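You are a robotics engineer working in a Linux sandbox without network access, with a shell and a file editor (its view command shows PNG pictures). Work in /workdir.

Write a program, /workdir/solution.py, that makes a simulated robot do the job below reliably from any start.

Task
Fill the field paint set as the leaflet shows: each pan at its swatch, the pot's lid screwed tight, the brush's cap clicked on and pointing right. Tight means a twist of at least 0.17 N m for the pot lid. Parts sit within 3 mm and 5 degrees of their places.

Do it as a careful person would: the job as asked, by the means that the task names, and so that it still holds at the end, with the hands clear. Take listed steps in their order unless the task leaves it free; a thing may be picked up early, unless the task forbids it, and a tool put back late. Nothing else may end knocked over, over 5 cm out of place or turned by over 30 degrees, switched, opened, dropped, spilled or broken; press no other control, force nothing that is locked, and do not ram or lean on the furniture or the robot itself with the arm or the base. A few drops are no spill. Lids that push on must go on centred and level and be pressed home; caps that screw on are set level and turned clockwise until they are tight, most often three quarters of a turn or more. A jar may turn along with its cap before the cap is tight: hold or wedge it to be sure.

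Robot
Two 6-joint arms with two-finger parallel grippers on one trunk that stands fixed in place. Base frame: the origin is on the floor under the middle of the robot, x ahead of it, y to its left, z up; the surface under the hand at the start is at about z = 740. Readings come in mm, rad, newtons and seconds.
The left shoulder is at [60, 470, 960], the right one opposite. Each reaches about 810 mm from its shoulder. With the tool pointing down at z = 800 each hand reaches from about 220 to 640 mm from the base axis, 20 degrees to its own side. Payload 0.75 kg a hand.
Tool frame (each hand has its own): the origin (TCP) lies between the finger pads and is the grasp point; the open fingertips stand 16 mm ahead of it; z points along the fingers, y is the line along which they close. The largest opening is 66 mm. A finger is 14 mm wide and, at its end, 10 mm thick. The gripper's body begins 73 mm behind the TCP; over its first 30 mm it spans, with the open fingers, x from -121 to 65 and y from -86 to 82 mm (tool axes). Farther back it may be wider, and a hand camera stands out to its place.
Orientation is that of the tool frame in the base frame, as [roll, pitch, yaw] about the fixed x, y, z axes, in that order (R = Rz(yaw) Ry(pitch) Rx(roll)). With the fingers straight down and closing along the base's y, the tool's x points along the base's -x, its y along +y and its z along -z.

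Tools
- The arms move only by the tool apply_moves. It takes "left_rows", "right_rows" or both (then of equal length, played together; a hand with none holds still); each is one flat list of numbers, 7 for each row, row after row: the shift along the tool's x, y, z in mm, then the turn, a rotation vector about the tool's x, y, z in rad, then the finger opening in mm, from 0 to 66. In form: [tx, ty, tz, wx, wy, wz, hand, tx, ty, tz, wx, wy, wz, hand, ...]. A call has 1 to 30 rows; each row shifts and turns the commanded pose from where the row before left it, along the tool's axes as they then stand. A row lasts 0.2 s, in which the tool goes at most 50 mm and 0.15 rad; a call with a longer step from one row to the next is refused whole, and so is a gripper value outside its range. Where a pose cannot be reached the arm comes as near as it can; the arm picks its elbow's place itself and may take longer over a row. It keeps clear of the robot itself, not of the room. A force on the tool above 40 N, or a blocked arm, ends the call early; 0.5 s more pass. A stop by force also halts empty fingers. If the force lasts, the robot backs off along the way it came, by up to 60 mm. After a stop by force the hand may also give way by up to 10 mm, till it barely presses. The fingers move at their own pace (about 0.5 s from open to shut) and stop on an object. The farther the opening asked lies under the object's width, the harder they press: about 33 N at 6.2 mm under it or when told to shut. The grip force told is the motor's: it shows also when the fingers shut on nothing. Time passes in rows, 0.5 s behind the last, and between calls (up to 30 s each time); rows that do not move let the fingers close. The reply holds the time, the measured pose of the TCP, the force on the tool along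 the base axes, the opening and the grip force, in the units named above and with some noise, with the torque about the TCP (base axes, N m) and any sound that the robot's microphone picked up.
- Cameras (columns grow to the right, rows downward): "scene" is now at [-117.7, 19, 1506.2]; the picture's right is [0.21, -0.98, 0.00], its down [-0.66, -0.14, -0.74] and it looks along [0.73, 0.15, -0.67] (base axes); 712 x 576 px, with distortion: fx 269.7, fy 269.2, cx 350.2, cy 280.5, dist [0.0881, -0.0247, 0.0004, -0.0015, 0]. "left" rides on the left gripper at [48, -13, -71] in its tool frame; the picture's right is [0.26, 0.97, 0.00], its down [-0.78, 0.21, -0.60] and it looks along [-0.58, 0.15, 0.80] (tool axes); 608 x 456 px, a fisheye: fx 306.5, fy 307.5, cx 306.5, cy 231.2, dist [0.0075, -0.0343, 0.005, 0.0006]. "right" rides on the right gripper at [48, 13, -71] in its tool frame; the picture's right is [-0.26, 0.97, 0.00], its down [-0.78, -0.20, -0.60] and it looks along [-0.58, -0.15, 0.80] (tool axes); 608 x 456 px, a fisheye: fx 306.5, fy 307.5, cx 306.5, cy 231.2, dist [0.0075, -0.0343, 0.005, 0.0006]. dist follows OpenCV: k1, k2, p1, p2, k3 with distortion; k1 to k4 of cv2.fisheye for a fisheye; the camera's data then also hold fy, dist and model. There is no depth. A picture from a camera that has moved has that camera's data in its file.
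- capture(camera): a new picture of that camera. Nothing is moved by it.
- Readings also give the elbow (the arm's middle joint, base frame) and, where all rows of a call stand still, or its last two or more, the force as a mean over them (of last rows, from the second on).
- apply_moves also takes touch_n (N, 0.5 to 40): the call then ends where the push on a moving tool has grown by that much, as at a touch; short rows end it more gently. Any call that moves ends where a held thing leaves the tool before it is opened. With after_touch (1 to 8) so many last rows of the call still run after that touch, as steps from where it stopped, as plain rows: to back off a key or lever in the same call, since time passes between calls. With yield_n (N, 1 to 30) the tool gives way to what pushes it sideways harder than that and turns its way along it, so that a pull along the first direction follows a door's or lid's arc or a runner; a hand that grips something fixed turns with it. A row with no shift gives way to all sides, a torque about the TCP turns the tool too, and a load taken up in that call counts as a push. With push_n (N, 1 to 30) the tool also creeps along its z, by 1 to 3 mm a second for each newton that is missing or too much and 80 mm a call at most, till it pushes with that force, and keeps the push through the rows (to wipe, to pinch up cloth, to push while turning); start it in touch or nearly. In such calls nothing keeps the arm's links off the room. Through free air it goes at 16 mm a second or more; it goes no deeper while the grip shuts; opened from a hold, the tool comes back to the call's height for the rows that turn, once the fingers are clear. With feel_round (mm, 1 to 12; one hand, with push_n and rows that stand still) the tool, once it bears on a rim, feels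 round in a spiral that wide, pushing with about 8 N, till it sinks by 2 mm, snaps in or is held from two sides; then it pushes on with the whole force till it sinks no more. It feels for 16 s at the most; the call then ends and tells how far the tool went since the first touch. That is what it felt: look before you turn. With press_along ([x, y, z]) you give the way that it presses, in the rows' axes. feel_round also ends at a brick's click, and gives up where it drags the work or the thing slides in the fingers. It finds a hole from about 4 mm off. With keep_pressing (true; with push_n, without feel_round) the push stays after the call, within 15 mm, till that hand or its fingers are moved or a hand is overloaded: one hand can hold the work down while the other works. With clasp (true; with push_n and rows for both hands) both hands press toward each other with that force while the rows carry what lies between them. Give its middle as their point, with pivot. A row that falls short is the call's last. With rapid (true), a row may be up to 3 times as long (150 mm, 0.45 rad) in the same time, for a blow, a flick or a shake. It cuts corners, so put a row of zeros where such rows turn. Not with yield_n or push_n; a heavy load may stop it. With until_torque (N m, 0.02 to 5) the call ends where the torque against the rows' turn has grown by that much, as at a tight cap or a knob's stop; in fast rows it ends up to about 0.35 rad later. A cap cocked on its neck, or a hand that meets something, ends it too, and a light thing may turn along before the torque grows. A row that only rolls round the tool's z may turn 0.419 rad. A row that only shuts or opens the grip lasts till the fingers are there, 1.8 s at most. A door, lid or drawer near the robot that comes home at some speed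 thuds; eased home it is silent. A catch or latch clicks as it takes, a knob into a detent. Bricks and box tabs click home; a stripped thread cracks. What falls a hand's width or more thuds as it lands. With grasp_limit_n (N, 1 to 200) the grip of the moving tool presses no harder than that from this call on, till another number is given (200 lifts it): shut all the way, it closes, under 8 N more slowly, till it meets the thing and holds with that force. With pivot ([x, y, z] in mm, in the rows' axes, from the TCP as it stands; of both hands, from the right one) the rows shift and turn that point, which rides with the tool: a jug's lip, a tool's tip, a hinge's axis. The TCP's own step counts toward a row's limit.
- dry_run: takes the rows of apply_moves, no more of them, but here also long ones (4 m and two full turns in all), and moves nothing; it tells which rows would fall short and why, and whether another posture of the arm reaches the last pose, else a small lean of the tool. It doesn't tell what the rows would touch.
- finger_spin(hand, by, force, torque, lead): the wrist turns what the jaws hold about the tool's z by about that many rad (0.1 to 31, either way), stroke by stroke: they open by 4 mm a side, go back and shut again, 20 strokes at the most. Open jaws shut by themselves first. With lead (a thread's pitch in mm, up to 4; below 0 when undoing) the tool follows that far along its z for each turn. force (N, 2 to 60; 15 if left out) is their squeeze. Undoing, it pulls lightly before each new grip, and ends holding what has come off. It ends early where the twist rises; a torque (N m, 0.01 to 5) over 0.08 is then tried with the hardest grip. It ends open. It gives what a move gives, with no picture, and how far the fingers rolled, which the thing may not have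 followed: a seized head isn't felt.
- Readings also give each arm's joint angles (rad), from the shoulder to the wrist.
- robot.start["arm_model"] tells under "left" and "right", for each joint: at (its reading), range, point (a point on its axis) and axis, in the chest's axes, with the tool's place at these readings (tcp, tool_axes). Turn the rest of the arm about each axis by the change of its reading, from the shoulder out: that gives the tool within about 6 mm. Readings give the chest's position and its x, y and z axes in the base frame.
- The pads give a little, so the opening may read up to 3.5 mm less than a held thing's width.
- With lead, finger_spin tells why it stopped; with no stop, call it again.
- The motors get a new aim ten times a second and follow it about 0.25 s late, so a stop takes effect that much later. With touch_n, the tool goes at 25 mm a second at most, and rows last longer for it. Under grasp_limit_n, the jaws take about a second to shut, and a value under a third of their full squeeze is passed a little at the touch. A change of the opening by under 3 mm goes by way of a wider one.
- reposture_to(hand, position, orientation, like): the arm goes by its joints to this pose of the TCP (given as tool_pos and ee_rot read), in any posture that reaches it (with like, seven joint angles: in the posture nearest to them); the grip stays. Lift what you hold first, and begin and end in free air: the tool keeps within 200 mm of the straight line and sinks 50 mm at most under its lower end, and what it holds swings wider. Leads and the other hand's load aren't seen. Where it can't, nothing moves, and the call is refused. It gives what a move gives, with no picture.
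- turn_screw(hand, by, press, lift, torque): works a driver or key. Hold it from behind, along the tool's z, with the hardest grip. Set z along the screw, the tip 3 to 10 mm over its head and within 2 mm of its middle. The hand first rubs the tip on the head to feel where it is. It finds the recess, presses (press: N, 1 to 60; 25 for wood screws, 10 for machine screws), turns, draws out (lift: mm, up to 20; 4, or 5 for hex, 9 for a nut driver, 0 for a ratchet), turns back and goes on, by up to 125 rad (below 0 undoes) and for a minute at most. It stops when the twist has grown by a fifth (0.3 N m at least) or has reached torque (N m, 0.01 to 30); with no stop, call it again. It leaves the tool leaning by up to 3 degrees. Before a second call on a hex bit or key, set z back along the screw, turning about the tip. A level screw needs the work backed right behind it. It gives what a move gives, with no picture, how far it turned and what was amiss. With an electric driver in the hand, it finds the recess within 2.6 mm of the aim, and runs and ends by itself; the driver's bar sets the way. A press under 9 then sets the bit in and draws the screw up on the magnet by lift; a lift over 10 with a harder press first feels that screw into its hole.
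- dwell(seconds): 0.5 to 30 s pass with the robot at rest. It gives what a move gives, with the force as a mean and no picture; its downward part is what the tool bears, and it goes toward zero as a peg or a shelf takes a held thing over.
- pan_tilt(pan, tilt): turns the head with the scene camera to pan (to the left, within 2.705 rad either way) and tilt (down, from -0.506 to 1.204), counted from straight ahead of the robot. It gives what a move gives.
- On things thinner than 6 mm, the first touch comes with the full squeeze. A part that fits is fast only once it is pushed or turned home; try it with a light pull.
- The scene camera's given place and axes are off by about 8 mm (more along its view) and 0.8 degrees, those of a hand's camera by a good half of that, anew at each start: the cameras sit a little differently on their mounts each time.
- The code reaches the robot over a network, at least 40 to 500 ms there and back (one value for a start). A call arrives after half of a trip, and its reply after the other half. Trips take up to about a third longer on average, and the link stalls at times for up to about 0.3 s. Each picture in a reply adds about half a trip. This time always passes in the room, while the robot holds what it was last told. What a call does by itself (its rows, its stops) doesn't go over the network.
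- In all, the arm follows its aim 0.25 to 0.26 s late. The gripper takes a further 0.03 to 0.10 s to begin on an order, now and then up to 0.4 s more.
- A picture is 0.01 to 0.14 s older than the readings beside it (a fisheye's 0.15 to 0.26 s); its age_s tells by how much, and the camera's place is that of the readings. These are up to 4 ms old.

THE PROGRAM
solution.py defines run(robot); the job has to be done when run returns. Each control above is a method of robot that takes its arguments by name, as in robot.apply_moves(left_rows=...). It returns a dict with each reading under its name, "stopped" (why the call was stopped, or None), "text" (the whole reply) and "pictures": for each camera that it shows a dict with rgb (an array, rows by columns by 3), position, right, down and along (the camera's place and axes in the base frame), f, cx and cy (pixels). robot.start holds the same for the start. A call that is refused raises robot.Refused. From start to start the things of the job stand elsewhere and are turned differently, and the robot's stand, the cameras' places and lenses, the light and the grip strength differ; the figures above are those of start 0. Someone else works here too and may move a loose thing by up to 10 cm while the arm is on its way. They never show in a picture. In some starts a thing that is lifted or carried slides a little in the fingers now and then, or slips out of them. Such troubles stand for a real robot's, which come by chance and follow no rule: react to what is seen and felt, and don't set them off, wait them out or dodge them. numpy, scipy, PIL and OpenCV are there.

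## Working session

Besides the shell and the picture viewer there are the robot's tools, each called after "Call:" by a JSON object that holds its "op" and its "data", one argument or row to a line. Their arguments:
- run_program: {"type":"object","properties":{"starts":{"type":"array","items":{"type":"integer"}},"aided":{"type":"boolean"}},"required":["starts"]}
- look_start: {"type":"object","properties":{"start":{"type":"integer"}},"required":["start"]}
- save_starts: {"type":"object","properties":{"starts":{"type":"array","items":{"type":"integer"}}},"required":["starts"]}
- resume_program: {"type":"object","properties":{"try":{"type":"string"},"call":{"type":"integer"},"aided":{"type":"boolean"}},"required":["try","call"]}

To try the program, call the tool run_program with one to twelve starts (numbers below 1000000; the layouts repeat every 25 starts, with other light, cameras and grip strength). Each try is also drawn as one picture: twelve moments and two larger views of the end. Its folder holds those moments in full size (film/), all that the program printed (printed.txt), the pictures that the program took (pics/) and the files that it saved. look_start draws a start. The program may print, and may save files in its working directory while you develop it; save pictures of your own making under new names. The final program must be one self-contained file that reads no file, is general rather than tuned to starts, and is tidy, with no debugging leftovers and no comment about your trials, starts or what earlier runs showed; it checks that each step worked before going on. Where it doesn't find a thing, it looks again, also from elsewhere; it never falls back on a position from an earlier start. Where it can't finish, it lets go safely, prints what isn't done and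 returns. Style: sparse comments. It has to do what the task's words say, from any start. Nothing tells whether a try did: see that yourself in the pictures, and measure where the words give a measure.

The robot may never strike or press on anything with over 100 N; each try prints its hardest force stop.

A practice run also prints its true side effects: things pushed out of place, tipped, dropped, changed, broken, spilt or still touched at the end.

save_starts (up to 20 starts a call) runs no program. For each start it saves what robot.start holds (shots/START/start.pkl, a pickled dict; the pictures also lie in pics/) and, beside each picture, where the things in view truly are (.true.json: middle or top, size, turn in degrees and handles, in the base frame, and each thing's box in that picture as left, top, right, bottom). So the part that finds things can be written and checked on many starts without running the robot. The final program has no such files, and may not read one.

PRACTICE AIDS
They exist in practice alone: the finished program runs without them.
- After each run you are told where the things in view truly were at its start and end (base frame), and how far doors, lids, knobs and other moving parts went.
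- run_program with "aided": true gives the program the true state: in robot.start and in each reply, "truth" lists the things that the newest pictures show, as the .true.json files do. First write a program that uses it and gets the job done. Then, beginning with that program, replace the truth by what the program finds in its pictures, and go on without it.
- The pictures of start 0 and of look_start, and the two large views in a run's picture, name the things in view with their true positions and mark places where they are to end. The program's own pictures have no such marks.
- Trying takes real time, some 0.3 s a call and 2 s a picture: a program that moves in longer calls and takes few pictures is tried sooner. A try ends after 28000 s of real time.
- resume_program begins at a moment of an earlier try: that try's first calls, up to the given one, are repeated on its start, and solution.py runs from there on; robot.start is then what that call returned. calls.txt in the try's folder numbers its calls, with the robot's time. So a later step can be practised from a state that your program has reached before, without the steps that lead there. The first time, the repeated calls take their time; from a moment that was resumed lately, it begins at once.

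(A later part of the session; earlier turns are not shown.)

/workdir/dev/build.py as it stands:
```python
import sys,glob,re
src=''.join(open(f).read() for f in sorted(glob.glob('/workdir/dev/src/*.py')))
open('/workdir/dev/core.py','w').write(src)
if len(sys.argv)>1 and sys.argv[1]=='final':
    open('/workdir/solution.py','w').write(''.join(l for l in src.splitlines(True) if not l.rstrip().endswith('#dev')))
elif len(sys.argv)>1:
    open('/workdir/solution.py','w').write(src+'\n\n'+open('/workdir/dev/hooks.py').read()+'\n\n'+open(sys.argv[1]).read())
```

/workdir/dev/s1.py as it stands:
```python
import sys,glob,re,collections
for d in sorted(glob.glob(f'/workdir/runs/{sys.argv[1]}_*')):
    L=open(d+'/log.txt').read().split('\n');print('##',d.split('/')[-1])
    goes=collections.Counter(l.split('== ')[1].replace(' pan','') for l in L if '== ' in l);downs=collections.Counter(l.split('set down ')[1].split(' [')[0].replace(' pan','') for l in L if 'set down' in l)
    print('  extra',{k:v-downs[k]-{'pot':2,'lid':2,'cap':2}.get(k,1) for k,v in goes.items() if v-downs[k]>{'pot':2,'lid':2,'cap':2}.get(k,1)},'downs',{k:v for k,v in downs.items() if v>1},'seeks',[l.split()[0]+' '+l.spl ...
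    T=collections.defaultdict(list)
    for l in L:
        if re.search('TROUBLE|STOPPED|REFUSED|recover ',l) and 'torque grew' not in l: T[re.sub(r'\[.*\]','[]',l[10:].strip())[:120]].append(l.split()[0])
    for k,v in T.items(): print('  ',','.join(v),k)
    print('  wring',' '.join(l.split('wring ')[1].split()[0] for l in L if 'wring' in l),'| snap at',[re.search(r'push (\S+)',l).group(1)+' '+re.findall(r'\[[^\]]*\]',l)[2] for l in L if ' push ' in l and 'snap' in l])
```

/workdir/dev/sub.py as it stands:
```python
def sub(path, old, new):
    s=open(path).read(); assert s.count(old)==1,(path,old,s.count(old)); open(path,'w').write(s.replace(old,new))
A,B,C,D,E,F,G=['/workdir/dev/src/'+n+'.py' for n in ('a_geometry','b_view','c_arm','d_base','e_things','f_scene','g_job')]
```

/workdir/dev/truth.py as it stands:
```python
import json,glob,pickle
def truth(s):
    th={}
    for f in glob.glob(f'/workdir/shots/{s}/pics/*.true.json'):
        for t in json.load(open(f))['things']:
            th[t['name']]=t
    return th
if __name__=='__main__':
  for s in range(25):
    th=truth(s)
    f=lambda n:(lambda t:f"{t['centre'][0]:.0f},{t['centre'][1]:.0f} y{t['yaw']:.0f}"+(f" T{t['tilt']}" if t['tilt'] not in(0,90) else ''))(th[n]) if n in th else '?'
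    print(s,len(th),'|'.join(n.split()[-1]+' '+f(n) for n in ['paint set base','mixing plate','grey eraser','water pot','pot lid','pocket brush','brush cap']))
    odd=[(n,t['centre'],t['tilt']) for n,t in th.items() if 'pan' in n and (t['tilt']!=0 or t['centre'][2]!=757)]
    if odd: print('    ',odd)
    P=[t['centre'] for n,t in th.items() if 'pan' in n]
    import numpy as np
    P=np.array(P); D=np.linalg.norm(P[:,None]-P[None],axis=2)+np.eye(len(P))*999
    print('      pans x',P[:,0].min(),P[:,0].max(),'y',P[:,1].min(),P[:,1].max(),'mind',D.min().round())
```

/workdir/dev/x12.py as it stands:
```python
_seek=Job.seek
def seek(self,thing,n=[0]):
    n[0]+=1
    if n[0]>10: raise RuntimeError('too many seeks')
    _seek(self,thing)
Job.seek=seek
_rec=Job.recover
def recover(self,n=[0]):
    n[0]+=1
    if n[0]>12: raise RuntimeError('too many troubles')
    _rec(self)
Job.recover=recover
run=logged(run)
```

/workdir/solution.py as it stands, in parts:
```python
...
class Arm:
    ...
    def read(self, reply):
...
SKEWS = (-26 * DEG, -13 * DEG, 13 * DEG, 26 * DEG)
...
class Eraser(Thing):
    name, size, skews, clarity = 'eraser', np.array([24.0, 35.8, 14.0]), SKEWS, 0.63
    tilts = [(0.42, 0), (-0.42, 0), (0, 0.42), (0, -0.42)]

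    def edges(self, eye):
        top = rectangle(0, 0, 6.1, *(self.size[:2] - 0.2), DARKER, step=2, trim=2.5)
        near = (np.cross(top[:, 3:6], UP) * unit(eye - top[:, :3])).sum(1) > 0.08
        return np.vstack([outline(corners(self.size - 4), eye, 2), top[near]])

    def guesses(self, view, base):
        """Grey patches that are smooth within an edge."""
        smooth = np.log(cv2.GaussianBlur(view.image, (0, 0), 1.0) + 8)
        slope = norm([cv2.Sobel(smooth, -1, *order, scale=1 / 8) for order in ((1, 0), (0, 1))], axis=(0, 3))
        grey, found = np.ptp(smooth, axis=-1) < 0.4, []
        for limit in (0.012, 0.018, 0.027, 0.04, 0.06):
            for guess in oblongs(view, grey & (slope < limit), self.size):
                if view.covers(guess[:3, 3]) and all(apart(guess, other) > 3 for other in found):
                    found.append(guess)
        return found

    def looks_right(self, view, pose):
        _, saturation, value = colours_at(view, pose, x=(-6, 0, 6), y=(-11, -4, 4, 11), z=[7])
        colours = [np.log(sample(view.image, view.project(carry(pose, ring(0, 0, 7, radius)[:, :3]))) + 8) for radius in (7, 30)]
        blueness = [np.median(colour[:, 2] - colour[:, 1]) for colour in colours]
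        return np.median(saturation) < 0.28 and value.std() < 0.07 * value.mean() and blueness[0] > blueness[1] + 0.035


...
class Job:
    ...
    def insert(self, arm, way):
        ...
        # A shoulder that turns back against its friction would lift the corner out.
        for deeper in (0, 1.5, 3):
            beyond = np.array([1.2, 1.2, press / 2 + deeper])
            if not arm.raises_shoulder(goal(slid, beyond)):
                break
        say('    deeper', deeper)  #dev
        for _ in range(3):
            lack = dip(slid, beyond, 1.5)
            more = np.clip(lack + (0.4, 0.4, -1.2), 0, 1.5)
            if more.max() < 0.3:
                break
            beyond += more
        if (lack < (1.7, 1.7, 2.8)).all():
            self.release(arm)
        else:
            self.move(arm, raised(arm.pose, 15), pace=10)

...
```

```bash
cd /workdir/dev; cut -c1-130 ../runs/027_start101/log.txt
```

```text
  0  740s == eraser
  0  740s   plan eraser right 3.50 lean 8.00 skew 0.00 None
  3  751s     spot eraser [ 535.51 -263.19  758.04] 164.02 3.94 0.89 1.00
  3  752s   plan eraser right 1.99 lean 8.00 skew 0.00 None
  5  755s     spot eraser [ 534.9  -262.68  758.79] 165.54 0.62 0.93 1.00
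  5  756s   plan eraser right 1.26 lean 8.00 skew 0.00 None
  7  759s     at grip [ 1.27 -1.38  0.53] -0.71 [-2.7  0.   0.5]
  8  761s     width 34.60 35.80
 10  766s     held [ 0.21 -0.01  0.1 ] [ 0.05 -0.09 -0.1 ] 0.74 0.71 10
 12  775s     held [ 0.02 -0.05 -0.02] [ 0.02 -0.19 -0.04] 0.88 0.70 12
 12  775s     base [380.42   3.11 768.88] -90.96 0.47 0.90 465
 13  779s     aim [-0.21 -0.33 -0.4 ] [-0.15 -0.01  0.02]
 14  782s     dip [2.68 2.18 2.07] [-1.1 -1.3  2.7] 6.29
 14  782s     deeper 0
 15  787s     dip [0.4  3.28 2.07] [-0.8 -6.4  3.8] 6.26
 16  792s     dip [0.34 3.12 1.84] [ 2.4 -3.1  5.2] 6.00
 17  798s     dip [0.28 2.7  1.32] [ 3.6 -0.8 12.1] 5.46
 20  806s     held [ 0.01 -0.02 -0.02] [ 0.01 -0.19 -0.04] 0.91 0.70 20
 20  806s     base [380.75   3.48 768.97] -90.96 0.46 0.90 459
 21  810s     aim [ 0.47 -1.03  0.96] [-0.19  0.3  -0.21]
 22  813s     dip [0.87 2.11 1.46] [0.3 1.6 6.8] 5.57
 22  813s     deeper 0
 23  818s     dip [0.44 1.53 2.09] [-2.1 -8.2  1.4] 6.25
 24  823s     dip [-0.06  1.76  1.49] [ 0.3 -4.8  5.3] 5.60
 25  828s     dip [-0.22  1.59  1.44] [ 1.9 -2.3  9.1] 5.57
 29  836s     base [380.17   4.18 769.27] -91.14 0.49 0.88 593
 29  836s   sits eraser [-0.75  0.07 -0.7 ] [0.35 0.67 0.01] 0.93 1.00 29
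 29  836s == mixing plate
 29  836s   plan mixing plate left 3.62 lean 0.00 skew 0.00 None
 32  849s     spot mixing plate [538.92 220.07 757.76] 85.02 0.05 0.97 1.00
 32  849s   plan mixing plate left 0.85 lean 0.00 skew 0.00 None
 34  853s     at grip [-1.11 -0.41 -0.12] 0.12 [-3.9  2.5  0.6]
 35  856s     width 46.90 48.00
 37  861s     held [-0.26  0.01 -0.06] [-0.01 -0.02  0.05] 0.82 0.90 37
 39  871s     held [-0.03  0.    0.03] [ 0.09 -0.01  0.09] 0.89 0.90 39
 39  871s     base [381.64   4.27 769.59] -91.05 0.04 0.87 483
 40  875s     aim [-0.26  0.04  1.26] [-0.04  0.23  0.08]
 41  879s     dip [2.61 2.04 2.17] [ 0.3 -0.8  1.3] 6.69
 41  879s     deeper 3
 42  884s     dip [-0.55  0.11 -0.47] [ 4.7 -6.8 -2.9] 3.89
 43  890s     dip [-1.07 -0.83 -1.57] [ 1.2 -0.9  0.1] 2.80
 47  899s     base [380.35   5.64 769.38] -91.18 0.07 0.87 611
 47  899s   sits mixing plate [-0.58 -0.75 -0.18] [-0.01 -0.23  0.01] 0.99 1.00 47
 47  899s end
```

```bash
cd /workdir/dev; cat > e1.py <<'EOF'
from sub import *
sub(G,'''            more = np.clip(lack + (0.4, 0.4, -1.2), 0, 1.5)
''','''            more = np.clip(lack + (0.4, 0.4, -np.clip(lack[:2].max(), 1.2, 2.2)), 0, (2, 2, 1.5))
''')
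sub(E,'''    name, size, skews, clarity = 'eraser', np.array([24.0, 35.8, 14.0]), SKEWS, 0.63
''','''    name, size = 'eraser', np.array([24.0, 35.8, 14.0])
    clarity, skews, rise = 0.63, SKEWS, 4.0
''')
EOF
python e1.py; python build.py x12.py; python -c "import ast;ast.parse(open('/workdir/solution.py').read())"; df -h /workdir | tail -1
```

```text
/dev/vda        252G  1.8G   80G   3% /
```

Call:
{"op": "run_program", "data": {
  "starts": [119,120,121,122,123,100,103,104,108,113,116,118],
  "aided": true
}}

```text
start 119: the program ran to its end; ended at 865 s after 425 calls; force stops 0; side effects: none; picture: runs/028_start119/film.png
truly, at the start (base frame, mm): paint set base middle [340.0, -60.0, 760.0], turned -90.0 degrees; yellow full pan middle [532.0, -43.0, 757.0], turned 165.0 degrees; orange full pan middle [470.0, -112.0, 757.0], turned -81.0 degrees; red full pan middle [535.0, 18.0, 757.0], turned -104.0 degrees; pink full pan middle [470.0, -164.0, 757.0], turned -86.0 degrees; purple full pan middle [470.0, -60.0, 757.0], turned -104.0 degrees; blue full pan middle [522.0, -167.0, 757.0], turned -156.0 degrees; teal full pan middle [461.0, 60.0, 757.0], turned 45.0 degrees; green full pan middle [535.0, -86.0, 757.0], turned -86.0 degrees; brown full pan middle [470.0, -8.0, 757.0], turned -86.0 degrees; mixing plate middle [519.0, 231.0, 756.0], turned -138.0 degrees; grey eraser middle [589.0, -270.0, 747.0], turned -161.0 degrees; water pot middle [310.0, -211.0, 771.0], turned 177.0 degrees; pocket brush middle [328.0, 99.0, 765.0], turned -90.0 degrees; pot lid middle [443.0, -280.0, 757.0], turned 111.0 degrees; brush cap middle [322.0, 164.0, 765.0], turned -90.0 degrees
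truly, at the end (base frame, mm): paint set base middle [345.0, -48.0, 760.0], turned -88.0 degrees; yellow full pan middle [375.0, 44.0, 770.0], turned 92.0 degrees; orange full pan middle [376.0, 21.0, 770.0], turned -88.0 degrees; red full pan middle [377.0, -2.0, 770.0], turned -88.0 degrees; pink full pan middle [378.0, -25.0, 770.0], turned -89.0 degrees; purple full pan middle [378.0, -48.0, 770.0], turned -88.0 degrees; blue full pan middle [379.0, -70.0, 770.0], turned -88.0 degrees; teal full pan middle [380.0, -93.0, 770.0], turned 92.0 degrees; green full pan middle [380.0, -116.0, 770.0], turned -88.0 degrees; brown full pan middle [381.0, -140.0, 770.0], turned -89.0 degrees; mixing plate middle [314.0, 8.0, 771.0], turned 92.0 degrees; grey eraser middle [589.0, -270.0, 747.0], turned -161.0 degrees; water pot middle [319.0, -125.0, 784.0], turned 52.0 degrees; pocket brush middle [275.0, -88.0, 770.0], turned -178.0 degrees; pot lid middle [319.0, -125.0, 800.0], turned 170.0 degrees; brush cap middle [276.0, -127.0, 770.0], turned -178.0 degrees
ing handling of the above exception, another exception occurred:

Traceback (most recent call last):
  File "solution.py", line 2187, in run
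    f(Spy(robot))
    ~^^^^^^^^^^^^
  File "solution.py", line 2107, in run
    job.fill()
    ~~~~~~~~^^
  File "solution.py", line 2056, in fill
    self.place(thing)
    ~~~~~~~~~~^^^^^^^
  File "solution.py", line 2049, in place
    self.recover()
    ~~~~~~~~~~~~^^
  File "solution.py", line 2253, in recover
    if n[0]>12: raise RuntimeError('too many troubles')
                ^^^^^^^^^^^^^^^^^^^^^^^^^^^^^^^^^^^^^^^
RuntimeError: too many troubles

start 120: the program ran to its end; ended at 1131 s after 461 calls; force stops 0; side effects: none; picture: runs/028_start120/film.png
truly, at the start (base frame, mm): paint set base middle [342.0, 22.0, 760.0], turned -89.0 degrees; yellow full pan middle [536.0, 50.0, 757.0], turned -80.0 degrees; orange full pan middle [461.0, -42.0, 757.0], turned -155.0 degrees; red full pan middle [536.0, 102.0, 757.0], turned -103.0 degrees; pink full pan middle [522.0, -120.0, 757.0], turned 63.0 degrees; purple full pan middle [454.0, 20.0, 757.0], turned 23.0 degrees; blue full pan middle [538.0, -54.0, 757.0], turned -103.0 degrees; teal full pan middle [471.0, 127.0, 757.0], turned -80.0 degrees; green full pan middle [537.0, -2.0, 757.0], turned -85.0 degrees; brown full pan middle [471.0, 75.0, 757.0], turned -85.0 degrees; mixing plate middle [417.0, 289.0, 758.0], turned 143.0 degrees; grey eraser middle [419.0, -265.0, 755.0], turned -26.0 degrees; water pot middle [323.0, -146.0, 771.0], turned 14.0 degrees; pocket brush middle [328.0, 181.0, 765.0], turned -89.0 degrees; pot lid middle [413.0, -141.0, 757.0], turned -83.0 degrees; brush cap middle [321.0, 246.0, 765.0], turned -89.0 degrees
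truly, at the end (base frame, mm): paint set base middle [341.0, 35.0, 760.0], turned -88.0 degrees; yellow full pan middle [372.0, 128.0, 770.0], turned -88.0 degrees; orange full pan middle [373.0, 105.0, 770.0], turned -88.0 degrees; red full pan middle [374.0, 82.0, 770.0], turned -88.0 degrees; pink full pan middle [374.0, 59.0, 770.0], turned 92.0 degrees; purple full pan middle [375.0, 37.0, 770.0], turned 92.0 degrees; blue full pan middle [376.0, 14.0, 770.0], turned 92.0 degrees; teal full pan middle [377.0, -9.0, 770.0], turned -88.0 degrees; green full pan middle [377.0, -32.0, 770.0], turned 92.0 degrees; brown full pan middle [378.0, -55.0, 770.0], turned -88.0 degrees; mixing plate middle [311.0, 93.0, 771.0], turned 92.0 degrees; grey eraser middle [314.0, 18.0, 771.0], turned 93.0 degrees; water pot middle [316.0, -42.0, 784.0], turned 143.0 degrees; pocket brush middle [272.0, -4.0, 770.0], turned -178.0 degrees; pot lid middle [316.0, -42.0, 800.0], turned -141.0 degrees; brush cap middle [273.0, -44.0, 770.0], turned -178.0 degrees
The paint set is filled.

start 121: the program ran to its end; ended at 1202 s after 554 calls; force stops 0; side effects: none; picture: runs/028_start121/film.png
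truly, at the start (base frame, mm): paint set base middle [374.0, -57.0, 760.0], turned -91.0 degrees; yellow full pan middle [570.0, -34.0, 757.0], turned -82.0 degrees; orange full pan middle [504.0, -111.0, 757.0], turned -82.0 degrees; red full pan middle [570.0, 18.0, 757.0], turned -105.0 degrees; pink full pan middle [480.0, -236.0, 757.0], turned 94.0 degrees; purple full pan middle [504.0, -59.0, 757.0], turned -105.0 degrees; blue full pan middle [554.0, -170.0, 757.0], turned -55.0 degrees; teal full pan middle [501.0, 76.0, 757.0], turned -32.0 degrees; green full pan middle [559.0, -115.0, 757.0], turned 115.0 degrees; brown full pan middle [505.0, -7.0, 757.0], turned -87.0 degrees; mixing plate middle [329.0, 261.0, 753.0], turned -126.0 degrees; grey eraser middle [602.0, -165.0, 758.0], turned 165.0 degrees; water pot middle [353.0, -275.0, 771.0], turned -170.0 degrees; pocket brush middle [364.0, 102.0, 765.0], turned -91.0 degrees; pot lid middle [442.0, -302.0, 757.0], turned 72.0 degrees; brush cap middle [359.0, 167.0, 765.0], turned -91.0 degrees
truly, at the end (base frame, mm): paint set base middle [373.0, -41.0, 760.0], turned -89.0 degrees; yellow full pan middle [406.0, 51.0, 770.0], turned -89.0 degrees; orange full pan middle [406.0, 28.0, 770.0], turned -89.0 degrees; red full pan middle [407.0, 5.0, 770.0], turned -89.0 degrees; pink full pan middle [407.0, -18.0, 770.0], turned 91.0 degrees; purple full pan middle [407.0, -41.0, 770.0], turned -89.0 degrees; blue full pan middle [407.0, -64.0, 770.0], turned 91.0 degrees; teal full pan middle [408.0, -87.0, 770.0], turned -89.0 degrees; green full pan middle [409.0, -110.0, 770.0], turned -89.0 degrees; brown full pan middle [409.0, -133.0, 770.0], turned -89.0 degrees; mixing plate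 middle [344.0, 17.0, 771.0], turned 91.0 degrees; grey eraser middle [346.0, -59.0, 771.0], turned 91.0 degrees; water pot middle [347.0, -118.0, 784.0], turned 85.0 degrees; pocket brush middle [303.0, -80.0, 770.0], turned -179.0 degrees; pot lid middle [347.0, -118.0, 800.0], turned -164.0 degrees; brush cap middle [303.0, -119.0, 770.0], turned -179.0 degrees
The paint set is filled.

start 122: the program ran to its end; ended at 1109 s after 508 calls; force stops 0; side effects: none; picture: runs/028_start122/film.png
truly, at the start (base frame, mm): paint set base middle [385.0, -24.0, 760.0], turned -90.0 degrees; yellow full pan middle [609.0, -48.0, 757.0], turned -164.0 degrees; orange full pan middle [515.0, -76.0, 757.0], turned -81.0 degrees; red full pan middle [580.0, 54.0, 757.0], turned -104.0 degrees; pink full pan middle [505.0, -172.0, 757.0], turned 61.0 degrees; purple full pan middle [504.0, -16.0, 757.0], turned -83.0 degrees; blue full pan middle [581.0, -201.0, 757.0], turned 179.0 degrees; teal full pan middle [515.0, 80.0, 757.0], turned -81.0 degrees; green full pan middle [601.0, -97.0, 757.0], turned -83.0 degrees; brown full pan middle [515.0, 28.0, 757.0], turned -86.0 degrees; mixing plate middle [495.0, 248.0, 758.0], turned -141.0 degrees; grey eraser middle [611.0, -301.0, 758.0], turned -43.0 degrees; water pot middle [302.0, -225.0, 771.0], turned -71.0 degrees; pocket brush middle [373.0, 136.0, 765.0], turned -90.0 degrees; pot lid middle [450.0, -224.0, 757.0], turned -90.0 degrees; brush cap middle [367.0, 201.0, 765.0], turned -90.0 degrees
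truly, at the end (base frame, mm): paint set base middle [385.0, -5.0, 760.0], turned -89.0 degrees; yellow full pan middle [418.0, 87.0, 770.0], turned -89.0 degrees; orange full pan middle [418.0, 64.0, 770.0], turned -89.0 degrees; red full pan middle [419.0, 41.0, 770.0], turned 91.0 degrees; pink full pan middle [419.0, 18.0, 770.0], turned 91.0 degrees; purple full pan middle [420.0, -5.0, 770.0], turned -89.0 degrees; blue full pan middle [420.0, -27.0, 770.0], turned -89.0 degrees; teal full pan middle [420.0, -50.0, 770.0], turned -89.0 degrees; green full pan middle [421.0, -73.0, 770.0], turned -89.0 degrees; brown full pan middle [421.0, -97.0, 770.0], turned -89.0 degrees; mixing plate middle [356.0, 53.0, 771.0], turned 91.0 degrees; grey eraser middle [358.0, -22.0, 771.0], turned 91.0 degrees; water pot middle [359.0, -82.0, 784.0], turned 169.0 degrees; pocket brush middle [316.0, -43.0, 770.0], turned -179.0 degrees; pot lid middle [359.0, -82.0, 800.0], turned -34.0 degrees; brush cap middle [316.0, -83.0, 770.0], turned -179.0 degrees
The paint set is filled.

start 123: the program ran to its end; ended at 1020 s after 487 calls; force stops 0; side effects: none; picture: runs/028_start123/film.png
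truly, at the start (base frame, mm): paint set base middle [384.0, -31.0, 760.0], turned -88.0 degrees; yellow full pan middle [578.0, 2.0, 757.0], turned -79.0 degrees; orange full pan middle [506.0, -106.0, 757.0], turned 170.0 degrees; red full pan middle [589.0, 48.0, 757.0], turned 153.0 degrees; pink full pan middle [475.0, -175.0, 757.0], turned -22.0 degrees; purple full pan middle [533.0, -33.0, 757.0], turned -138.0 degrees; blue full pan middle [609.0, -143.0, 757.0], turned 2.0 degrees; teal full pan middle [510.0, 78.0, 757.0], turned -79.0 degrees; green full pan middle [580.0, -50.0, 757.0], turned -84.0 degrees; brown full pan middle [512.0, 26.0, 757.0], turned -84.0 degrees; mixing plate middle [525.0, 158.0, 758.0], turned -179.0 degrees; grey eraser middle [541.0, -315.0, 755.0], turned 48.0 degrees; water pot middle [294.0, -272.0, 771.0], turned 29.0 degrees; pocket brush middle [366.0, 127.0, 765.0], turned -88.0 degrees; pot lid middle [440.0, -274.0, 757.0], turned 67.0 degrees; brush cap middle [357.0, 192.0, 765.0], turned -88.0 degrees
truly, at the end (base frame, mm): paint set base middle [381.0, -23.0, 760.0], turned -87.0 degrees; yellow full pan middle [410.0, 71.0, 770.0], turned -87.0 degrees; orange full pan middle [411.0, 48.0, 770.0], turned -87.0 degrees; red full pan middle [413.0, 25.0, 770.0], turned 93.0 degrees; pink full pan middle [414.0, 2.0, 770.0], turned 93.0 degrees; purple full pan middle [416.0, -21.0, 770.0], turned -87.0 degrees; blue full pan middle [417.0, -43.0, 770.0], turned 93.0 degrees; teal full pan middle [418.0, -66.0, 770.0], turned -86.0 degrees; green full pan middle [420.0, -89.0, 770.0], turned 94.0 degrees; brown full pan middle [421.0, -112.0, 770.0], turned -87.0 degrees; mixing plate middle [349.0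, 33.0, 771.0], turned 94.0 degrees; grey eraser middle [354.0, -42.0, 771.0], turned 93.0 degrees; water pot middle [358.0, -100.0, 784.0], turned -93.0 degrees; pocket brush middle [313.0, -64.0, 770.0], turned -176.0 degrees; pot lid middle [358.0, -100.0, 800.0], turned 129.0 degrees; brush cap middle [316.0, -104.0, 770.0], turned -176.0 degrees
The paint set is filled.

start 100: the program ran to its end; ended at 1186 s after 515 calls; force stops 0; side effects: none; picture: runs/028_start100/film.png
truly, at the start (base frame, mm): paint set base middle [390.0, 81.0, 760.0], turned -94.0 degrees; yellow full pan middle [587.0, 93.0, 757.0], turned -85.0 degrees; orange full pan middle [525.0, -21.0, 757.0], turned 112.0 degrees; red full pan middle [590.0, 145.0, 757.0], turned -108.0 degrees; pink full pan middle [502.0, -98.0, 757.0], turned -4.0 degrees; purple full pan middle [531.0, 30.0, 757.0], turned -77.0 degrees; blue full pan middle [574.0, -99.0, 757.0], turned 111.0 degrees; teal full pan middle [551.0, 202.0, 757.0], turned -117.0 degrees; green full pan middle [597.0, 5.0, 757.0], turned -91.0 degrees; brown full pan middle [524.0, 123.0, 757.0], turned -90.0 degrees; mixing plate middle [375.0, 401.0, 753.0], turned 130.0 degrees; grey eraser middle [576.0, -49.0, 758.0], turned -95.0 degrees; water pot middle [373.0, -153.0, 771.0], turned 171.0 degrees; pocket brush middle [390.0, 241.0, 765.0], turned -94.0 degrees; pot lid middle [457.0, -166.0, 757.0], turned 62.0 degrees; brush cap middle [389.0, 306.0, 765.0], turned -94.0 degrees
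truly, at the end (base frame, mm): paint set base middle [391.0, 88.0, 760.0], turned -95.0 degrees; yellow full pan middle [433.0, 177.0, 770.0], turned -95.0 degrees; orange full pan middle [431.0, 154.0, 770.0], turned -95.0 degrees; red full pan middle [429.0, 131.0, 770.0], turned -95.0 degrees; pink full pan middle [427.0, 108.0, 770.0], turned -95.0 degrees; purple full pan middle [425.0, 86.0, 770.0], turned 85.0 degrees; blue full pan middle [423.0, 63.0, 770.0], turned 85.0 degrees; teal full pan middle [421.0, 40.0, 770.0], turned -95.0 degrees; green full pan middle [419.0, 17.0, 770.0], turned -94.0 degrees; brown full pan middle [418.0, -6.0, 770.0], turned -95.0 degrees; mixing plate middle [368.0, 149.0, 771.0], turned 85.0 degrees; grey eraser middle [362.0, 74.0, 771.0], turned -94.0 degrees; water pot middle [358.0, 15.0, 784.0], turned -28.0 degrees; pocket brush middle [318.0, 57.0, 770.0], turned 175.0 degrees; pot lid middle [358.0, 15.0, 800.0], turned 109.0 degrees; brush cap middle [315.0, 18.0, 770.0], turned 175.0 degrees
The paint set is filled.

start 103: the program ran to its end; ended at 968 s after 446 calls; force stops 0; side effects: none; picture: runs/028_start103/film.png
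truly, at the start (base frame, mm): paint set base middle [384.0, -23.0, 760.0], turned -92.0 degrees; yellow full pan middle [579.0, 32.0, 757.0], turned -21.0 degrees; orange full pan middle [508.0, -126.0, 757.0], turned 1.0 degrees; red full pan middle [577.0, 94.0, 757.0], turned 132.0 degrees; pink full pan middle [550.0, -160.0, 757.0], turned -24.0 degrees; purple full pan middle [515.0, -51.0, 757.0], turned -167.0 degrees; blue full pan middle [576.0, -109.0, 757.0], turned -106.0 degrees; teal full pan middle [495.0, 115.0, 757.0], turned 179.0 degrees; green full pan middle [578.0, -57.0, 757.0], turned -88.0 degrees; brown full pan middle [531.0, 12.0, 757.0], turned 119.0 degrees; mixing plate middle [484.0, 262.0, 756.0], turned 34.0 degrees; grey eraser middle [538.0, -306.0, 758.0], turned -22.0 degrees; water pot middle [317.0, -202.0, 771.0], turned -8.0 degrees; pocket brush middle [379.0, 137.0, 765.0], turned -92.0 degrees; pot lid middle [385.0, -192.0, 757.0], turned -2.0 degrees; brush cap middle [375.0, 202.0, 765.0], turned -92.0 degrees
truly, at the end (base frame, mm): paint set base middle [384.0, -18.0, 760.0], turned -92.0 degrees; yellow full pan middle [421.0, 73.0, 770.0], turned -92.0 degrees; orange full pan middle [420.0, 50.0, 770.0], turned 88.0 degrees; red full pan middle [419.0, 27.0, 770.0], turned 88.0 degrees; pink full pan middle [418.0, 4.0, 770.0], turned 88.0 degrees; purple full pan middle [417.0, -19.0, 770.0], turned -92.0 degrees; blue full pan middle [417.0, -41.0, 770.0], turned -92.0 degrees; teal full pan middle [416.0, -65.0, 770.0], turned 88.0 degrees; green full pan middle [416.0, -87.0, 770.0], turned 88.0 degrees; brown full pan middle [415.0, -110.0, 770.0], turned 88.0 degrees; mixing plate middle [357.0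, 41.0, 771.0], turned -92.0 degrees; grey eraser middle [355.0, -34.0, 771.0], turned 88.0 degrees; water pot middle [353.0, -92.0, 784.0], turned -141.0 degrees; pocket brush middle [312.0, -53.0, 770.0], turned 179.0 degrees; pot lid middle [353.0, -92.0, 800.0], turned 40.0 degrees; brush cap middle [311.0, -93.0, 770.0], turned 179.0 degrees
The paint set is filled.

start 104: the program ran to its end; ended at 1174 s after 526 calls; force stops 0; side effects: none; picture: runs/028_start104/film.png
truly, at the start (base frame, mm): paint set base middle [349.0, -88.0, 760.0], turned 94.0 degrees; yellow full pan middle [573.0, -10.0, 757.0], turned -79.0 degrees; orange full pan middle [511.0, -90.0, 757.0], turned -79.0 degrees; red full pan middle [556.0, 91.0, 757.0], turned 83.0 degrees; pink full pan middle [517.0, -214.0, 757.0], turned -70.0 degrees; purple full pan middle [509.0, -38.0, 757.0], turned -102.0 degrees; blue full pan middle [533.0, -144.0, 757.0], turned -72.0 degrees; teal full pan middle [459.0, 98.0, 757.0], turned 79.0 degrees; green full pan middle [575.0, -62.0, 757.0], turned -84.0 degrees; brown full pan middle [508.0, 14.0, 757.0], turned -84.0 degrees; mixing plate middle [418.0, 258.0, 755.0], turned 145.0 degrees; grey eraser middle [575.0, 44.0, 758.0], turned -163.0 degrees; water pot middle [350.0, -279.0, 771.0], turned -38.0 degrees; pocket brush middle [362.0, 117.0, 765.0], turned -88.0 degrees; pot lid middle [451.0, -240.0, 757.0], turned -88.0 degrees; brush cap middle [354.0, 182.0, 765.0], turned -88.0 degrees
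truly, at the end (base frame, mm): paint set base middle [350.0, -98.0, 760.0], turned 95.0 degrees; yellow full pan middle [325.0, -192.0, 770.0], turned 95.0 degrees; orange full pan middle [322.0, -169.0, 770.0], turned 95.0 degrees; red full pan middle [321.0, -146.0, 770.0], turned 95.0 degrees; pink full pan middle [319.0, -123.0, 770.0], turned -85.0 degrees; purple full pan middle [316.0, -101.0, 770.0], turned 95.0 degrees; blue full pan middle [314.0, -77.0, 770.0], turned 95.0 degrees; teal full pan middle [312.0, -55.0, 770.0], turned 95.0 degrees; green full pan middle [310.0, -32.0, 770.0], turned -85.0 degrees; brown full pan middle [308.0, -9.0, 770.0], turned -85.0 degrees; mixing plate middle [383.0, -152.0, 771.0], turned -85.0 degrees; grey eraser middle [376.0, -78.0, 771.0], turned 95.0 degrees; water pot middle [371.0, -20.0, 784.0], turned -149.0 degrees; pocket brush middle [418.0, -54.0, 770.0], turned 5.0 degrees; pot lid middle [371.0, -20.0, 800.0], turned -16.0 degrees; brush cap middle [414.0, -15.0, 770.0], turned 5.0 degrees
The paint set is filled.

start 108: the program ran to its end; ended at 999 s after 470 calls; force stops 0; side effects: none; picture: runs/028_start108/film.png
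truly, at the start (base frame, mm): paint set base middle [340.0, -60.0, 760.0], turned -90.0 degrees; yellow full pan middle [535.0, -34.0, 757.0], turned -81.0 degrees; orange full pan middle [470.0, -112.0, 757.0], turned -81.0 degrees; red full pan middle [564.0, 18.0, 757.0], turned 141.0 degrees; pink full pan middle [501.0, -156.0, 757.0], turned -65.0 degrees; purple full pan middle [456.0, -53.0, 757.0], turned -25.0 degrees; blue full pan middle [535.0, -219.0, 757.0], turned 91.0 degrees; teal full pan middle [457.0, 51.0, 757.0], turned -41.0 degrees; green full pan middle [551.0, -80.0, 757.0], turned -34.0 degrees; brown full pan middle [470.0, -8.0, 757.0], turned -86.0 degrees; mixing plate middle [434.0, 242.0, 753.0], turned -170.0 degrees; grey eraser middle [369.0, -349.0, 755.0], turned 45.0 degrees; water pot middle [282.0, -253.0, 771.0], turned -8.0 degrees; pocket brush middle [328.0, 99.0, 765.0], turned -90.0 degrees; pot lid middle [441.0, -278.0, 757.0], turned 2.0 degrees; brush cap middle [322.0, 164.0, 765.0], turned -90.0 degrees
truly, at the end (base frame, mm): paint set base middle [344.0, -52.0, 760.0], turned -86.0 degrees; yellow full pan middle [372.0, 42.0, 770.0], turned -86.0 degrees; orange full pan middle [373.0, 19.0, 770.0], turned -86.0 degrees; red full pan middle [374.0, -4.0, 770.0], turned 94.0 degrees; pink full pan middle [376.0, -27.0, 770.0], turned -86.0 degrees; purple full pan middle [378.0, -50.0, 770.0], turned 94.0 degrees; blue full pan middle [379.0, -73.0, 770.0], turned 94.0 degrees; teal full pan middle [380.0, -96.0, 770.0], turned -86.0 degrees; green full pan middle [382.0, -118.0, 770.0], turned 94.0 degrees; brown full pan middle [383.0, -141.0, 770.0], turned -86.0 degrees; mixing plate middle [312.0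, 4.0, 771.0], turned 94.0 degrees; grey eraser middle [317.0, -71.0, 771.0], turned 93.0 degrees; water pot middle [321.0, -130.0, 784.0], turned -106.0 degrees; pocket brush middle [276.0, -94.0, 770.0], turned -176.0 degrees; pot lid middle [321.0, -130.0, 800.0], turned 79.0 degrees; brush cap middle [279.0, -133.0, 770.0], turned -176.0 degrees
The paint set is filled.

start 113: the program ran to its end; ended at 1002 s after 452 calls; force stops 0; side effects: none; picture: runs/028_start113/film.png
truly, at the start (base frame, mm): paint set base middle [340.0, -60.0, 760.0], turned -90.0 degrees; yellow full pan middle [519.0, -36.0, 757.0], turned -75.0 degrees; orange full pan middle [470.0, -112.0, 757.0], turned -81.0 degrees; red full pan middle [545.0, 16.0, 757.0], turned -24.0 degrees; pink full pan middle [470.0, -164.0, 757.0], turned -86.0 degrees; purple full pan middle [470.0, -60.0, 757.0], turned -104.0 degrees; blue full pan middle [499.0, -213.0, 757.0], turned 56.0 degrees; teal full pan middle [470.0, 44.0, 757.0], turned -81.0 degrees; green full pan middle [535.0, -86.0, 757.0], turned -86.0 degrees; brown full pan middle [470.0, -8.0, 757.0], turned -86.0 degrees; mixing plate middle [411.0, 168.0, 758.0], turned -45.0 degrees; grey eraser middle [521.0, -361.0, 747.0], turned 172.0 degrees; water pot middle [347.0, -272.0, 771.0], turned 81.0 degrees; pocket brush middle [328.0, 99.0, 765.0], turned -90.0 degrees; pot lid middle [455.0, -286.0, 757.0], turned -106.0 degrees; brush cap middle [322.0, 164.0, 765.0], turned -90.0 degrees
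truly, at the end (base frame, mm): paint set base middle [339.0, -50.0, 760.0], turned -88.0 degrees; yellow full pan middle [370.0, 43.0, 770.0], turned -88.0 degrees; orange full pan middle [371.0, 20.0, 770.0], turned -88.0 degrees; red full pan middle [371.0, -3.0, 770.0], turned -88.0 degrees; pink full pan middle [372.0, -26.0, 770.0], turned -88.0 degrees; purple full pan middle [373.0, -49.0, 770.0], turned -88.0 degrees; blue full pan middle [373.0, -72.0, 770.0], turned 92.0 degrees; teal full pan middle [374.0, -95.0, 770.0], turned -88.0 degrees; green full pan middle [374.0, -117.0, 770.0], turned -88.0 degrees; brown full pan middle [376.0, -140.0, 770.0], turned -88.0 degrees; mixing plate middle [309.0, 8.0, 771.0], turned -88.0 degrees; grey eraser middle [311.0, -68.0, 771.0], turned 92.0 degrees; water pot middle [313.0, -126.0, 784.0], turned -24.0 degrees; pocket brush middle [269.0, -90.0, 770.0], turned -178.0 degrees; pot lid middle [313.0, -126.0, 800.0], turned -23.0 degrees; brush cap middle [270.0, -129.0, 770.0], turned -178.0 degrees
The paint set is filled.

start 116: the program ran to its end; ended at 1083 s after 515 calls; force stops 0; side effects: none; picture: runs/028_start116/film.png
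truly, at the start (base frame, mm): paint set base middle [390.0, -10.0, 760.0], turned -90.0 degrees; yellow full pan middle [585.0, 16.0, 757.0], turned -81.0 degrees; orange full pan middle [514.0, -91.0, 757.0], turned -160.0 degrees; red full pan middle [585.0, 68.0, 757.0], turned -104.0 degrees; pink full pan middle [550.0, -144.0, 757.0], turned -165.0 degrees; purple full pan middle [520.0, -10.0, 757.0], turned -104.0 degrees; blue full pan middle [593.0, -194.0, 757.0], turned -22.0 degrees; teal full pan middle [506.0, 78.0, 757.0], turned -91.0 degrees; green full pan middle [572.0, -77.0, 757.0], turned -152.0 degrees; brown full pan middle [520.0, 42.0, 757.0], turned -86.0 degrees; mixing plate middle [452.0, 261.0, 758.0], turned 110.0 degrees; grey eraser middle [283.0, -223.0, 755.0], turned 107.0 degrees; water pot middle [347.0, -252.0, 771.0], turned 85.0 degrees; pocket brush middle [378.0, 149.0, 765.0], turned -90.0 degrees; pot lid middle [461.0, -259.0, 757.0], turned 118.0 degrees; brush cap middle [372.0, 214.0, 765.0], turned -90.0 degrees
truly, at the end (base frame, mm): paint set base middle [386.0, -6.0, 760.0], turned -90.0 degrees; yellow full pan middle [420.0, 87.0, 770.0], turned 90.0 degrees; orange full pan middle [420.0, 63.0, 770.0], turned -89.0 degrees; red full pan middle [420.0, 40.0, 770.0], turned 90.0 degrees; pink full pan middle [421.0, 18.0, 770.0], turned -90.0 degrees; purple full pan middle [420.0, -6.0, 770.0], turned -90.0 degrees; blue full pan middle [420.0, -29.0, 770.0], turned 90.0 degrees; teal full pan middle [421.0, -52.0, 770.0], turned -91.0 degrees; green full pan middle [421.0, -75.0, 770.0], turned -90.0 degrees; brown full pan middle [421.0, -97.0, 770.0], turned -90.0 degrees; mixing plate middle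 [358.0, 52.0, 771.0], turned 91.0 degrees; grey eraser middle [358.0, -23.0, 771.0], turned 90.0 degrees; water pot middle [359.0, -81.0, 784.0], turned -10.0 degrees; pocket brush middle [316.0, -43.0, 770.0], turned -180.0 degrees; pot lid middle [359.0, -81.0, 800.0], turned -144.0 degrees; brush cap middle [316.0, -83.0, 770.0], turned -180.0 degrees
The paint set is filled.

start 118: the program ran to its end; ended at 1078 s after 525 calls; force stops 0; side effects: none; picture: runs/028_start118/film.png
truly, at the start (base frame, mm): paint set base middle [391.0, -15.0, 760.0], turned -93.0 degrees; yellow full pan middle [587.0, 2.0, 757.0], turned -84.0 degrees; orange full pan middle [528.0, -131.0, 757.0], turned -43.0 degrees; red full pan middle [604.0, 85.0, 757.0], turned -66.0 degrees; pink full pan middle [514.0, -185.0, 757.0], turned -15.0 degrees; purple full pan middle [539.0, -27.0, 757.0], turned -98.0 degrees; blue full pan middle [576.0, -172.0, 757.0], turned -97.0 degrees; teal full pan middle [538.0, 107.0, 757.0], turned -74.0 degrees; green full pan middle [601.0, -108.0, 757.0], turned -136.0 degrees; brown full pan middle [523.0, 31.0, 757.0], turned -89.0 degrees; mixing plate middle [560.0, 282.0, 754.0], turned -54.0 degrees; grey eraser middle [600.0, -227.0, 758.0], turned 174.0 degrees; water pot middle [363.0, -236.0, 771.0], turned 64.0 degrees; pocket brush middle [386.0, 145.0, 765.0], turned -93.0 degrees; pot lid middle [464.0, -232.0, 757.0], turned 0.0 degrees; brush cap middle [384.0, 210.0, 765.0], turned -93.0 degrees
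truly, at the end (base frame, mm): paint set base middle [388.0, -5.0, 760.0], turned -93.0 degrees; yellow full pan middle [426.0, 85.0, 770.0], turned -93.0 degrees; orange full pan middle [425.0, 62.0, 770.0], turned 87.0 degrees; red full pan middle [424.0, 39.0, 770.0], turned -93.0 degrees; pink full pan middle [423.0, 16.0, 770.0], turned -93.0 degrees; purple full pan middle [421.0, -7.0, 770.0], turned -93.0 degrees; blue full pan middle [420.0, -30.0, 770.0], turned -93.0 degrees; teal full pan middle [419.0, -52.0, 770.0], turned -93.0 degrees; green full pan middle [418.0, -75.0, 770.0], turned -93.0 degrees; brown full pan middle [417.0, -98.0, 770.0], turned -93.0 degrees; mixing plate middle [362.0, 55.0, 771.0], turned -93.0 degrees; grey eraser middle [360.0, -20.0, 771.0], turned -92.0 degrees; water pot middle [357.0, -80.0, 784.0], turned -61.0 degrees; pocket brush middle [316.0, -39.0, 770.0], turned 177.0 degrees; pot lid middle [357.0, -80.0, 800.0], turned 60.0 degrees; brush cap middle [314.0, -79.0, 770.0], turned 177.0 degrees
The paint set is filled.
```

```bash
cd /workdir/dev; export OMP_NUM_THREADS=1 OPENBLAS_NUM_THREADS=1; grep -n "eraser\|TROUBLE" ../runs/028_start119/log.txt | cut -c1-140 | head -30; timeout 200 python s1.py 028 | cut -c1-260
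```

```text
6: 24   77s missing ['yellow pan', 'orange pan', 'red pan', 'pink pan', 'purple pan', 'blue pan', 'green pan', 'brown pan', 'eraser', 'mixin
7: 24   80s missing ['yellow pan', 'orange pan', 'red pan', 'pink pan', 'blue pan', 'green pan', 'eraser', 'mixing plate', 'pot', 'lid']
8: 24   85s missing ['orange pan', 'pink pan', 'blue pan', 'eraser', 'mixing plate', 'pot', 'lid']
9: 24   88s missing ['orange pan', 'pink pan', 'blue pan', 'eraser', 'mixing plate', 'pot', 'lid']
10: 24   90s missing ['blue pan', 'eraser', 'mixing plate', 'pot', 'lid']
11: 24   93s missing ['blue pan', 'eraser', 'mixing plate', 'lid']
12: 24   95s missing ['blue pan', 'eraser', 'mixing plate', 'lid']
13: 24   98s missing ['blue pan', 'eraser', 'mixing plate', 'lid']
14: 24  100s missing ['blue pan', 'eraser', 'mixing plate', 'lid']
15: 24  102s missing ['blue pan', 'eraser', 'mixing plate', 'lid']
16: 27  124s missing ['blue pan', 'eraser', 'lid']
17: 29  133s missing ['blue pan', 'eraser', 'lid']
18: 31  141s missing ['eraser', 'lid']
19: 33  149s missing ['eraser', 'lid']
20: 35  155s missing ['eraser', 'lid']
196:229  662s == eraser
197:229  663s   plan eraser right 7.19 lean 8.00 skew 0.00 None
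198:229  663s   TROUBLE the right hand cannot reach [ 593. -272.  782.]
199:231  667s == eraser
200:231  667s   plan eraser right 7.20 lean 8.00 skew 0.00 None
201:231  667s   TROUBLE the right hand cannot reach [ 593. -272.  782.]
202:231  667s == eraser
203:231  667s   plan eraser right 7.20 lean 8.00 skew 0.00 None
204:231  668s   TROUBLE the right hand cannot reach [ 593. -272.  782.]
205:231  668s == eraser
206:231  668s   plan eraser right 7.20 lean 8.00 skew 0.00 None
207:231  668s   TROUBLE the right hand cannot reach [ 593. -272.  782.]
208:231  668s == eraser
209:231  668s   plan eraser right 7.20 lean 8.00 skew 0.00 None
210:231  668s   TROUBLE the right hand cannot reach [ 593. -272.  782.]
## 028_start100
  extra {'green': 1} downs {} seeks []
   226 TROUBLE the fingers did not get down beside the green pan
  wring 0.23 0.18 0.27 | snap at ['-7 [11.13 -0.09 -1.21]']
## 028_start103
  extra {} downs {} seeks []
  wring 0.24 0.33 0.34 | snap at ['-9 [13.27 -1.48 -0.86]']
## 028_start104
  extra {} downs {} seeks []
  wring 0.14 0.33 0.67 | snap at ['-7 [12.29  4.85  6.35]']
## 028_start108
  extra {'yellow': 1} downs {} seeks ['199 green pan']
  wring 0.33 0.33 | snap at ['-7 [10.96 -0.85 -1.54]']
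## 028_start113
  extra {'mixing plate': 1} downs {} seeks []
  wring 0.30 0.34 | snap at ['-7 [11.84 -1.51 -2.66]']
## 028_start116
  extra {'eraser': 1} downs {} seeks ['252 eraser']
  wring 0.28 0.37 | snap at ['-9 [12.61 -2.24  0.27]']
## 028_start118
  extra {'green': 1} downs {} seeks ['149 pink pan']
   255 TROUBLE the fingers did not get down beside the green pan
  wring 0.26 0.30 0.37 | snap at ['-9 [16.74 -5.82  5.08]']
## 028_start119
  extra {'eraser': 12} downs {} seeks []
   229,231,231,231,231,231,231,231,423,425,425,425,425 TROUBLE the right hand cannot reach []
  wring 0.25 0.33 0.57 | snap at ['-7 [10.62  0.36 -0.43]']
## 028_start120
  extra {} downs {} seeks []
  wring 0.25 0.33 0.43 | snap at ['-7 [11.59 -0.47 -1.52]']
## 028_start121
  extra {} downs {} seeks []
  wring 0.23 0.27 0.35 | snap at ['-9 [10.1   0.27 -1.33]']
## 028_start122
  extra {} downs {} seeks []
  wring 0.23 0.28 0.30 | snap at ['-5 [ 7.61  0.83 -0.9 ]']
## 028_start123
  extra {} downs {} seeks []
  wring 0.21 0.21 0.27 | snap at ['-7 [10.79 -2.34  2.24]']
```

```bash
cd /workdir/dev; cat t31.py; cat p1.py; cat draw.py
```

```text
from tr import *
# plan for things that lie on the base
def scene(R,n):
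    st=[kw for m,kw in R.notes('scene') if m<=n][-1];arms=list(R.arms.values())
    for a in arms:
        g=[kw for m,kw in R.notes('go') if m<=n and kw['side']==a.side][-1];a.q,a.offset=g['q'],g['offset']
    s=Scene(arms);s.base,s.mat,s.fixtures=st['base'],st['mat'],st['fixtures']
    if 'lid' not in st['things']: s.pot=s.join(s.pot,ShutPot())
    if 'cap' not in st['things']: s.brush=s.join(s.brush,CappedBrush())
    for t in s.things: t.__dict__.update(st['things'][t.name])
    return s
if __name__=='__main__':
  for nm,n,name in (('025_start16',142,'red pan'),('025_start16',145,'red pan'),('025_start16',487,'brush'),('025_start4',529,'brush')):
    s=scene(Run(nm),n);t=[t for t in s.things if t.name==name][0]
    c,a,g,rest=s.plan(t);print(nm,n,t.pose[:3,3],tilt_of(t.pose)/DEG,c,a.side,slant(g)/DEG,g[:3,3],rest is not None)
from t5 import *
from truth import truth
import types
def scene(s):
    R=types.SimpleNamespace(start=pickle.load(open(f'/workdir/shots/{s}/start.pkl','rb')))
    arms=[Arm(R,h) for h in('left','right')];S=Scene(arms);T=truth(s);t=T['paint set base']
    S.base=flat(*t['centre'][:2],BASE_Z,t['yaw']*DEG)
    for th in S.things: th.pose=tpose(th,T)[0]
    S.note_furniture();return S
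if __name__=='__main__':
  for s in range(int(sys.argv[1]),25,2):
    S=scene(s);out='';t0=time.time()
    for th in S.things:
        for k in range(4):
            try: c,a,g,rest=S.plan(th)
            except Trouble: out+=' FAIL';break
            out+=f" {th.name[:2] if k==0 else '>'}{a.side[0].upper()}{slant(g)/DEG:.0f}:{c:.0f}"+("w" if th in S.pans and th.widths(g)<25 else "")+("s" if th.skew(g)>.1 else "")
            if rest is None: break
            th.pose=rest
        th.pose=S.base@th.seat;th.placed=True
    print(s,out,f'{time.time()-t0:.0f}s',flush=True)
import cv2,numpy as np
from core import *
def show(view,fits=(),scale=2,crop=None,free=None,label='',pts=(),gamma=1):
    im=255*(view.image[:,:,::-1]/255)**gamma
    f=view.free if free is None else free
    im=im.astype(np.uint8).copy()
    x0,y0,x1,y1=crop or (0,0,608,456)
    x0,y0=max(0,int(x0)),max(0,int(y0));x1,y1=min(608,int(x1)),min(456,int(y1))
    im=cv2.resize(im[y0:y1,x0:x1],None,fx=scale,fy=scale,interpolation=cv2.INTER_CUBIC)
    fm=cv2.resize(f[y0:y1,x0:x1],(im.shape[1],im.shape[0]),interpolation=cv2.INTER_NEAREST)
    cv2.drawContours(im,cv2.findContours(fm,cv2.RETR_LIST,cv2.CHAIN_APPROX_NONE)[0],-1,(255,0,255),1)
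    def dot(u,c,r=1.5): cv2.circle(im,tuple((((u-[x0,y0]+0.5)*scale-0.5)*8).round().astype(int).tolist()),int(r*8),c,-1,cv2.LINE_AA,3)
    for fit in fits:
        if fit is None or not hasattr(fit,'edges'): continue
        for u,g in zip(view.project(carry(fit.pose,fit.edges[:,:3])),fit.good): dot(u,(0,200,0) if g else (0,0,255),1.2)
    for p in pts:
        for u in view.project(np.atleast_2d(p)): dot(u,(255,255,0),1.2)
    im=im[::-1,::-1].copy()
    cv2.putText(im,label,(4,14),0,0.5,(0,0,0),3);cv2.putText(im,label,(4,14),0,0.5,(0,255,255),1)
    return im
def around(view,p,r):
    u=view.project(np.array(p,float));u=np.clip(u,r,[608-r,456-r]);return (u[0]-r,u[1]-r,u[0]+r,u[1]+r)
def sheet(ims,cols,out='/workdir/dev/img/a.png'):
    H=max(i.shape[0] for i in ims);W=max(i.shape[1] for i in ims);S=np.zeros(((len(ims)+cols-1)//cols*H,cols*W,3),np.uint8)
    for k,i in enumerate(ims): S[k//cols*H:k//cols*H+i.shape[0],k%cols*W:k%cols*W+i.shape[1]]=i
    cv2.imwrite(out,S)
np.set_printoptions(precision=2,suppress=True,linewidth=170)
import pickle,glob
class Run:
    def __init__(s,name):
        s.dir=sorted(glob.glob(f'/workdir/runs/{name}*'))[0];s.log=pickle.load(open(s.dir+'/log.pkl','rb'));s.start=s.log['start']
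        s.arms={h:Arm(s,h) for h in('left','right')}
        s.views={n-(s.log['calls'][n-1][0]!='capture'):kw for n,k,kw in s.log['notes'] if k=='view'}
        F=sorted((f for f in glob.glob(s.dir+'/pics/*.png') if not f.split('/')[-1].startswith('000')),key=lambda f:int(f.split('/')[-1].split('_')[0]))
        s.files=dict(zip([i+1 for i,c in enumerate(s.log['calls']) if c[0]=='capture'],F))
    def notes(s,kind): return [(n,kw) for n,k,kw in s.log['notes'] if k==kind]
    def view(s,n,final=False):
        kw=s.views[n];a=s.arms[kw['side']];src=[k for k in s.views.values() if k['side']==kw['side']][-1] if final else kw
        a.offset,a.mount=src['offset'],frame((2.7*(int(s.dir.split('/')[-1][:3])<25),0,0))@src['mount']
        pic=dict(s.log['calls'][n-1][2]['pictures'][kw['side']]);pic['rgb']=cv2.imread(s.files[n])[:,:,::-1]
        v=a.view(pic,kw['q'],kw['width']);v.hand=v.pose@inv(a.mount);v.call=n;return v
```

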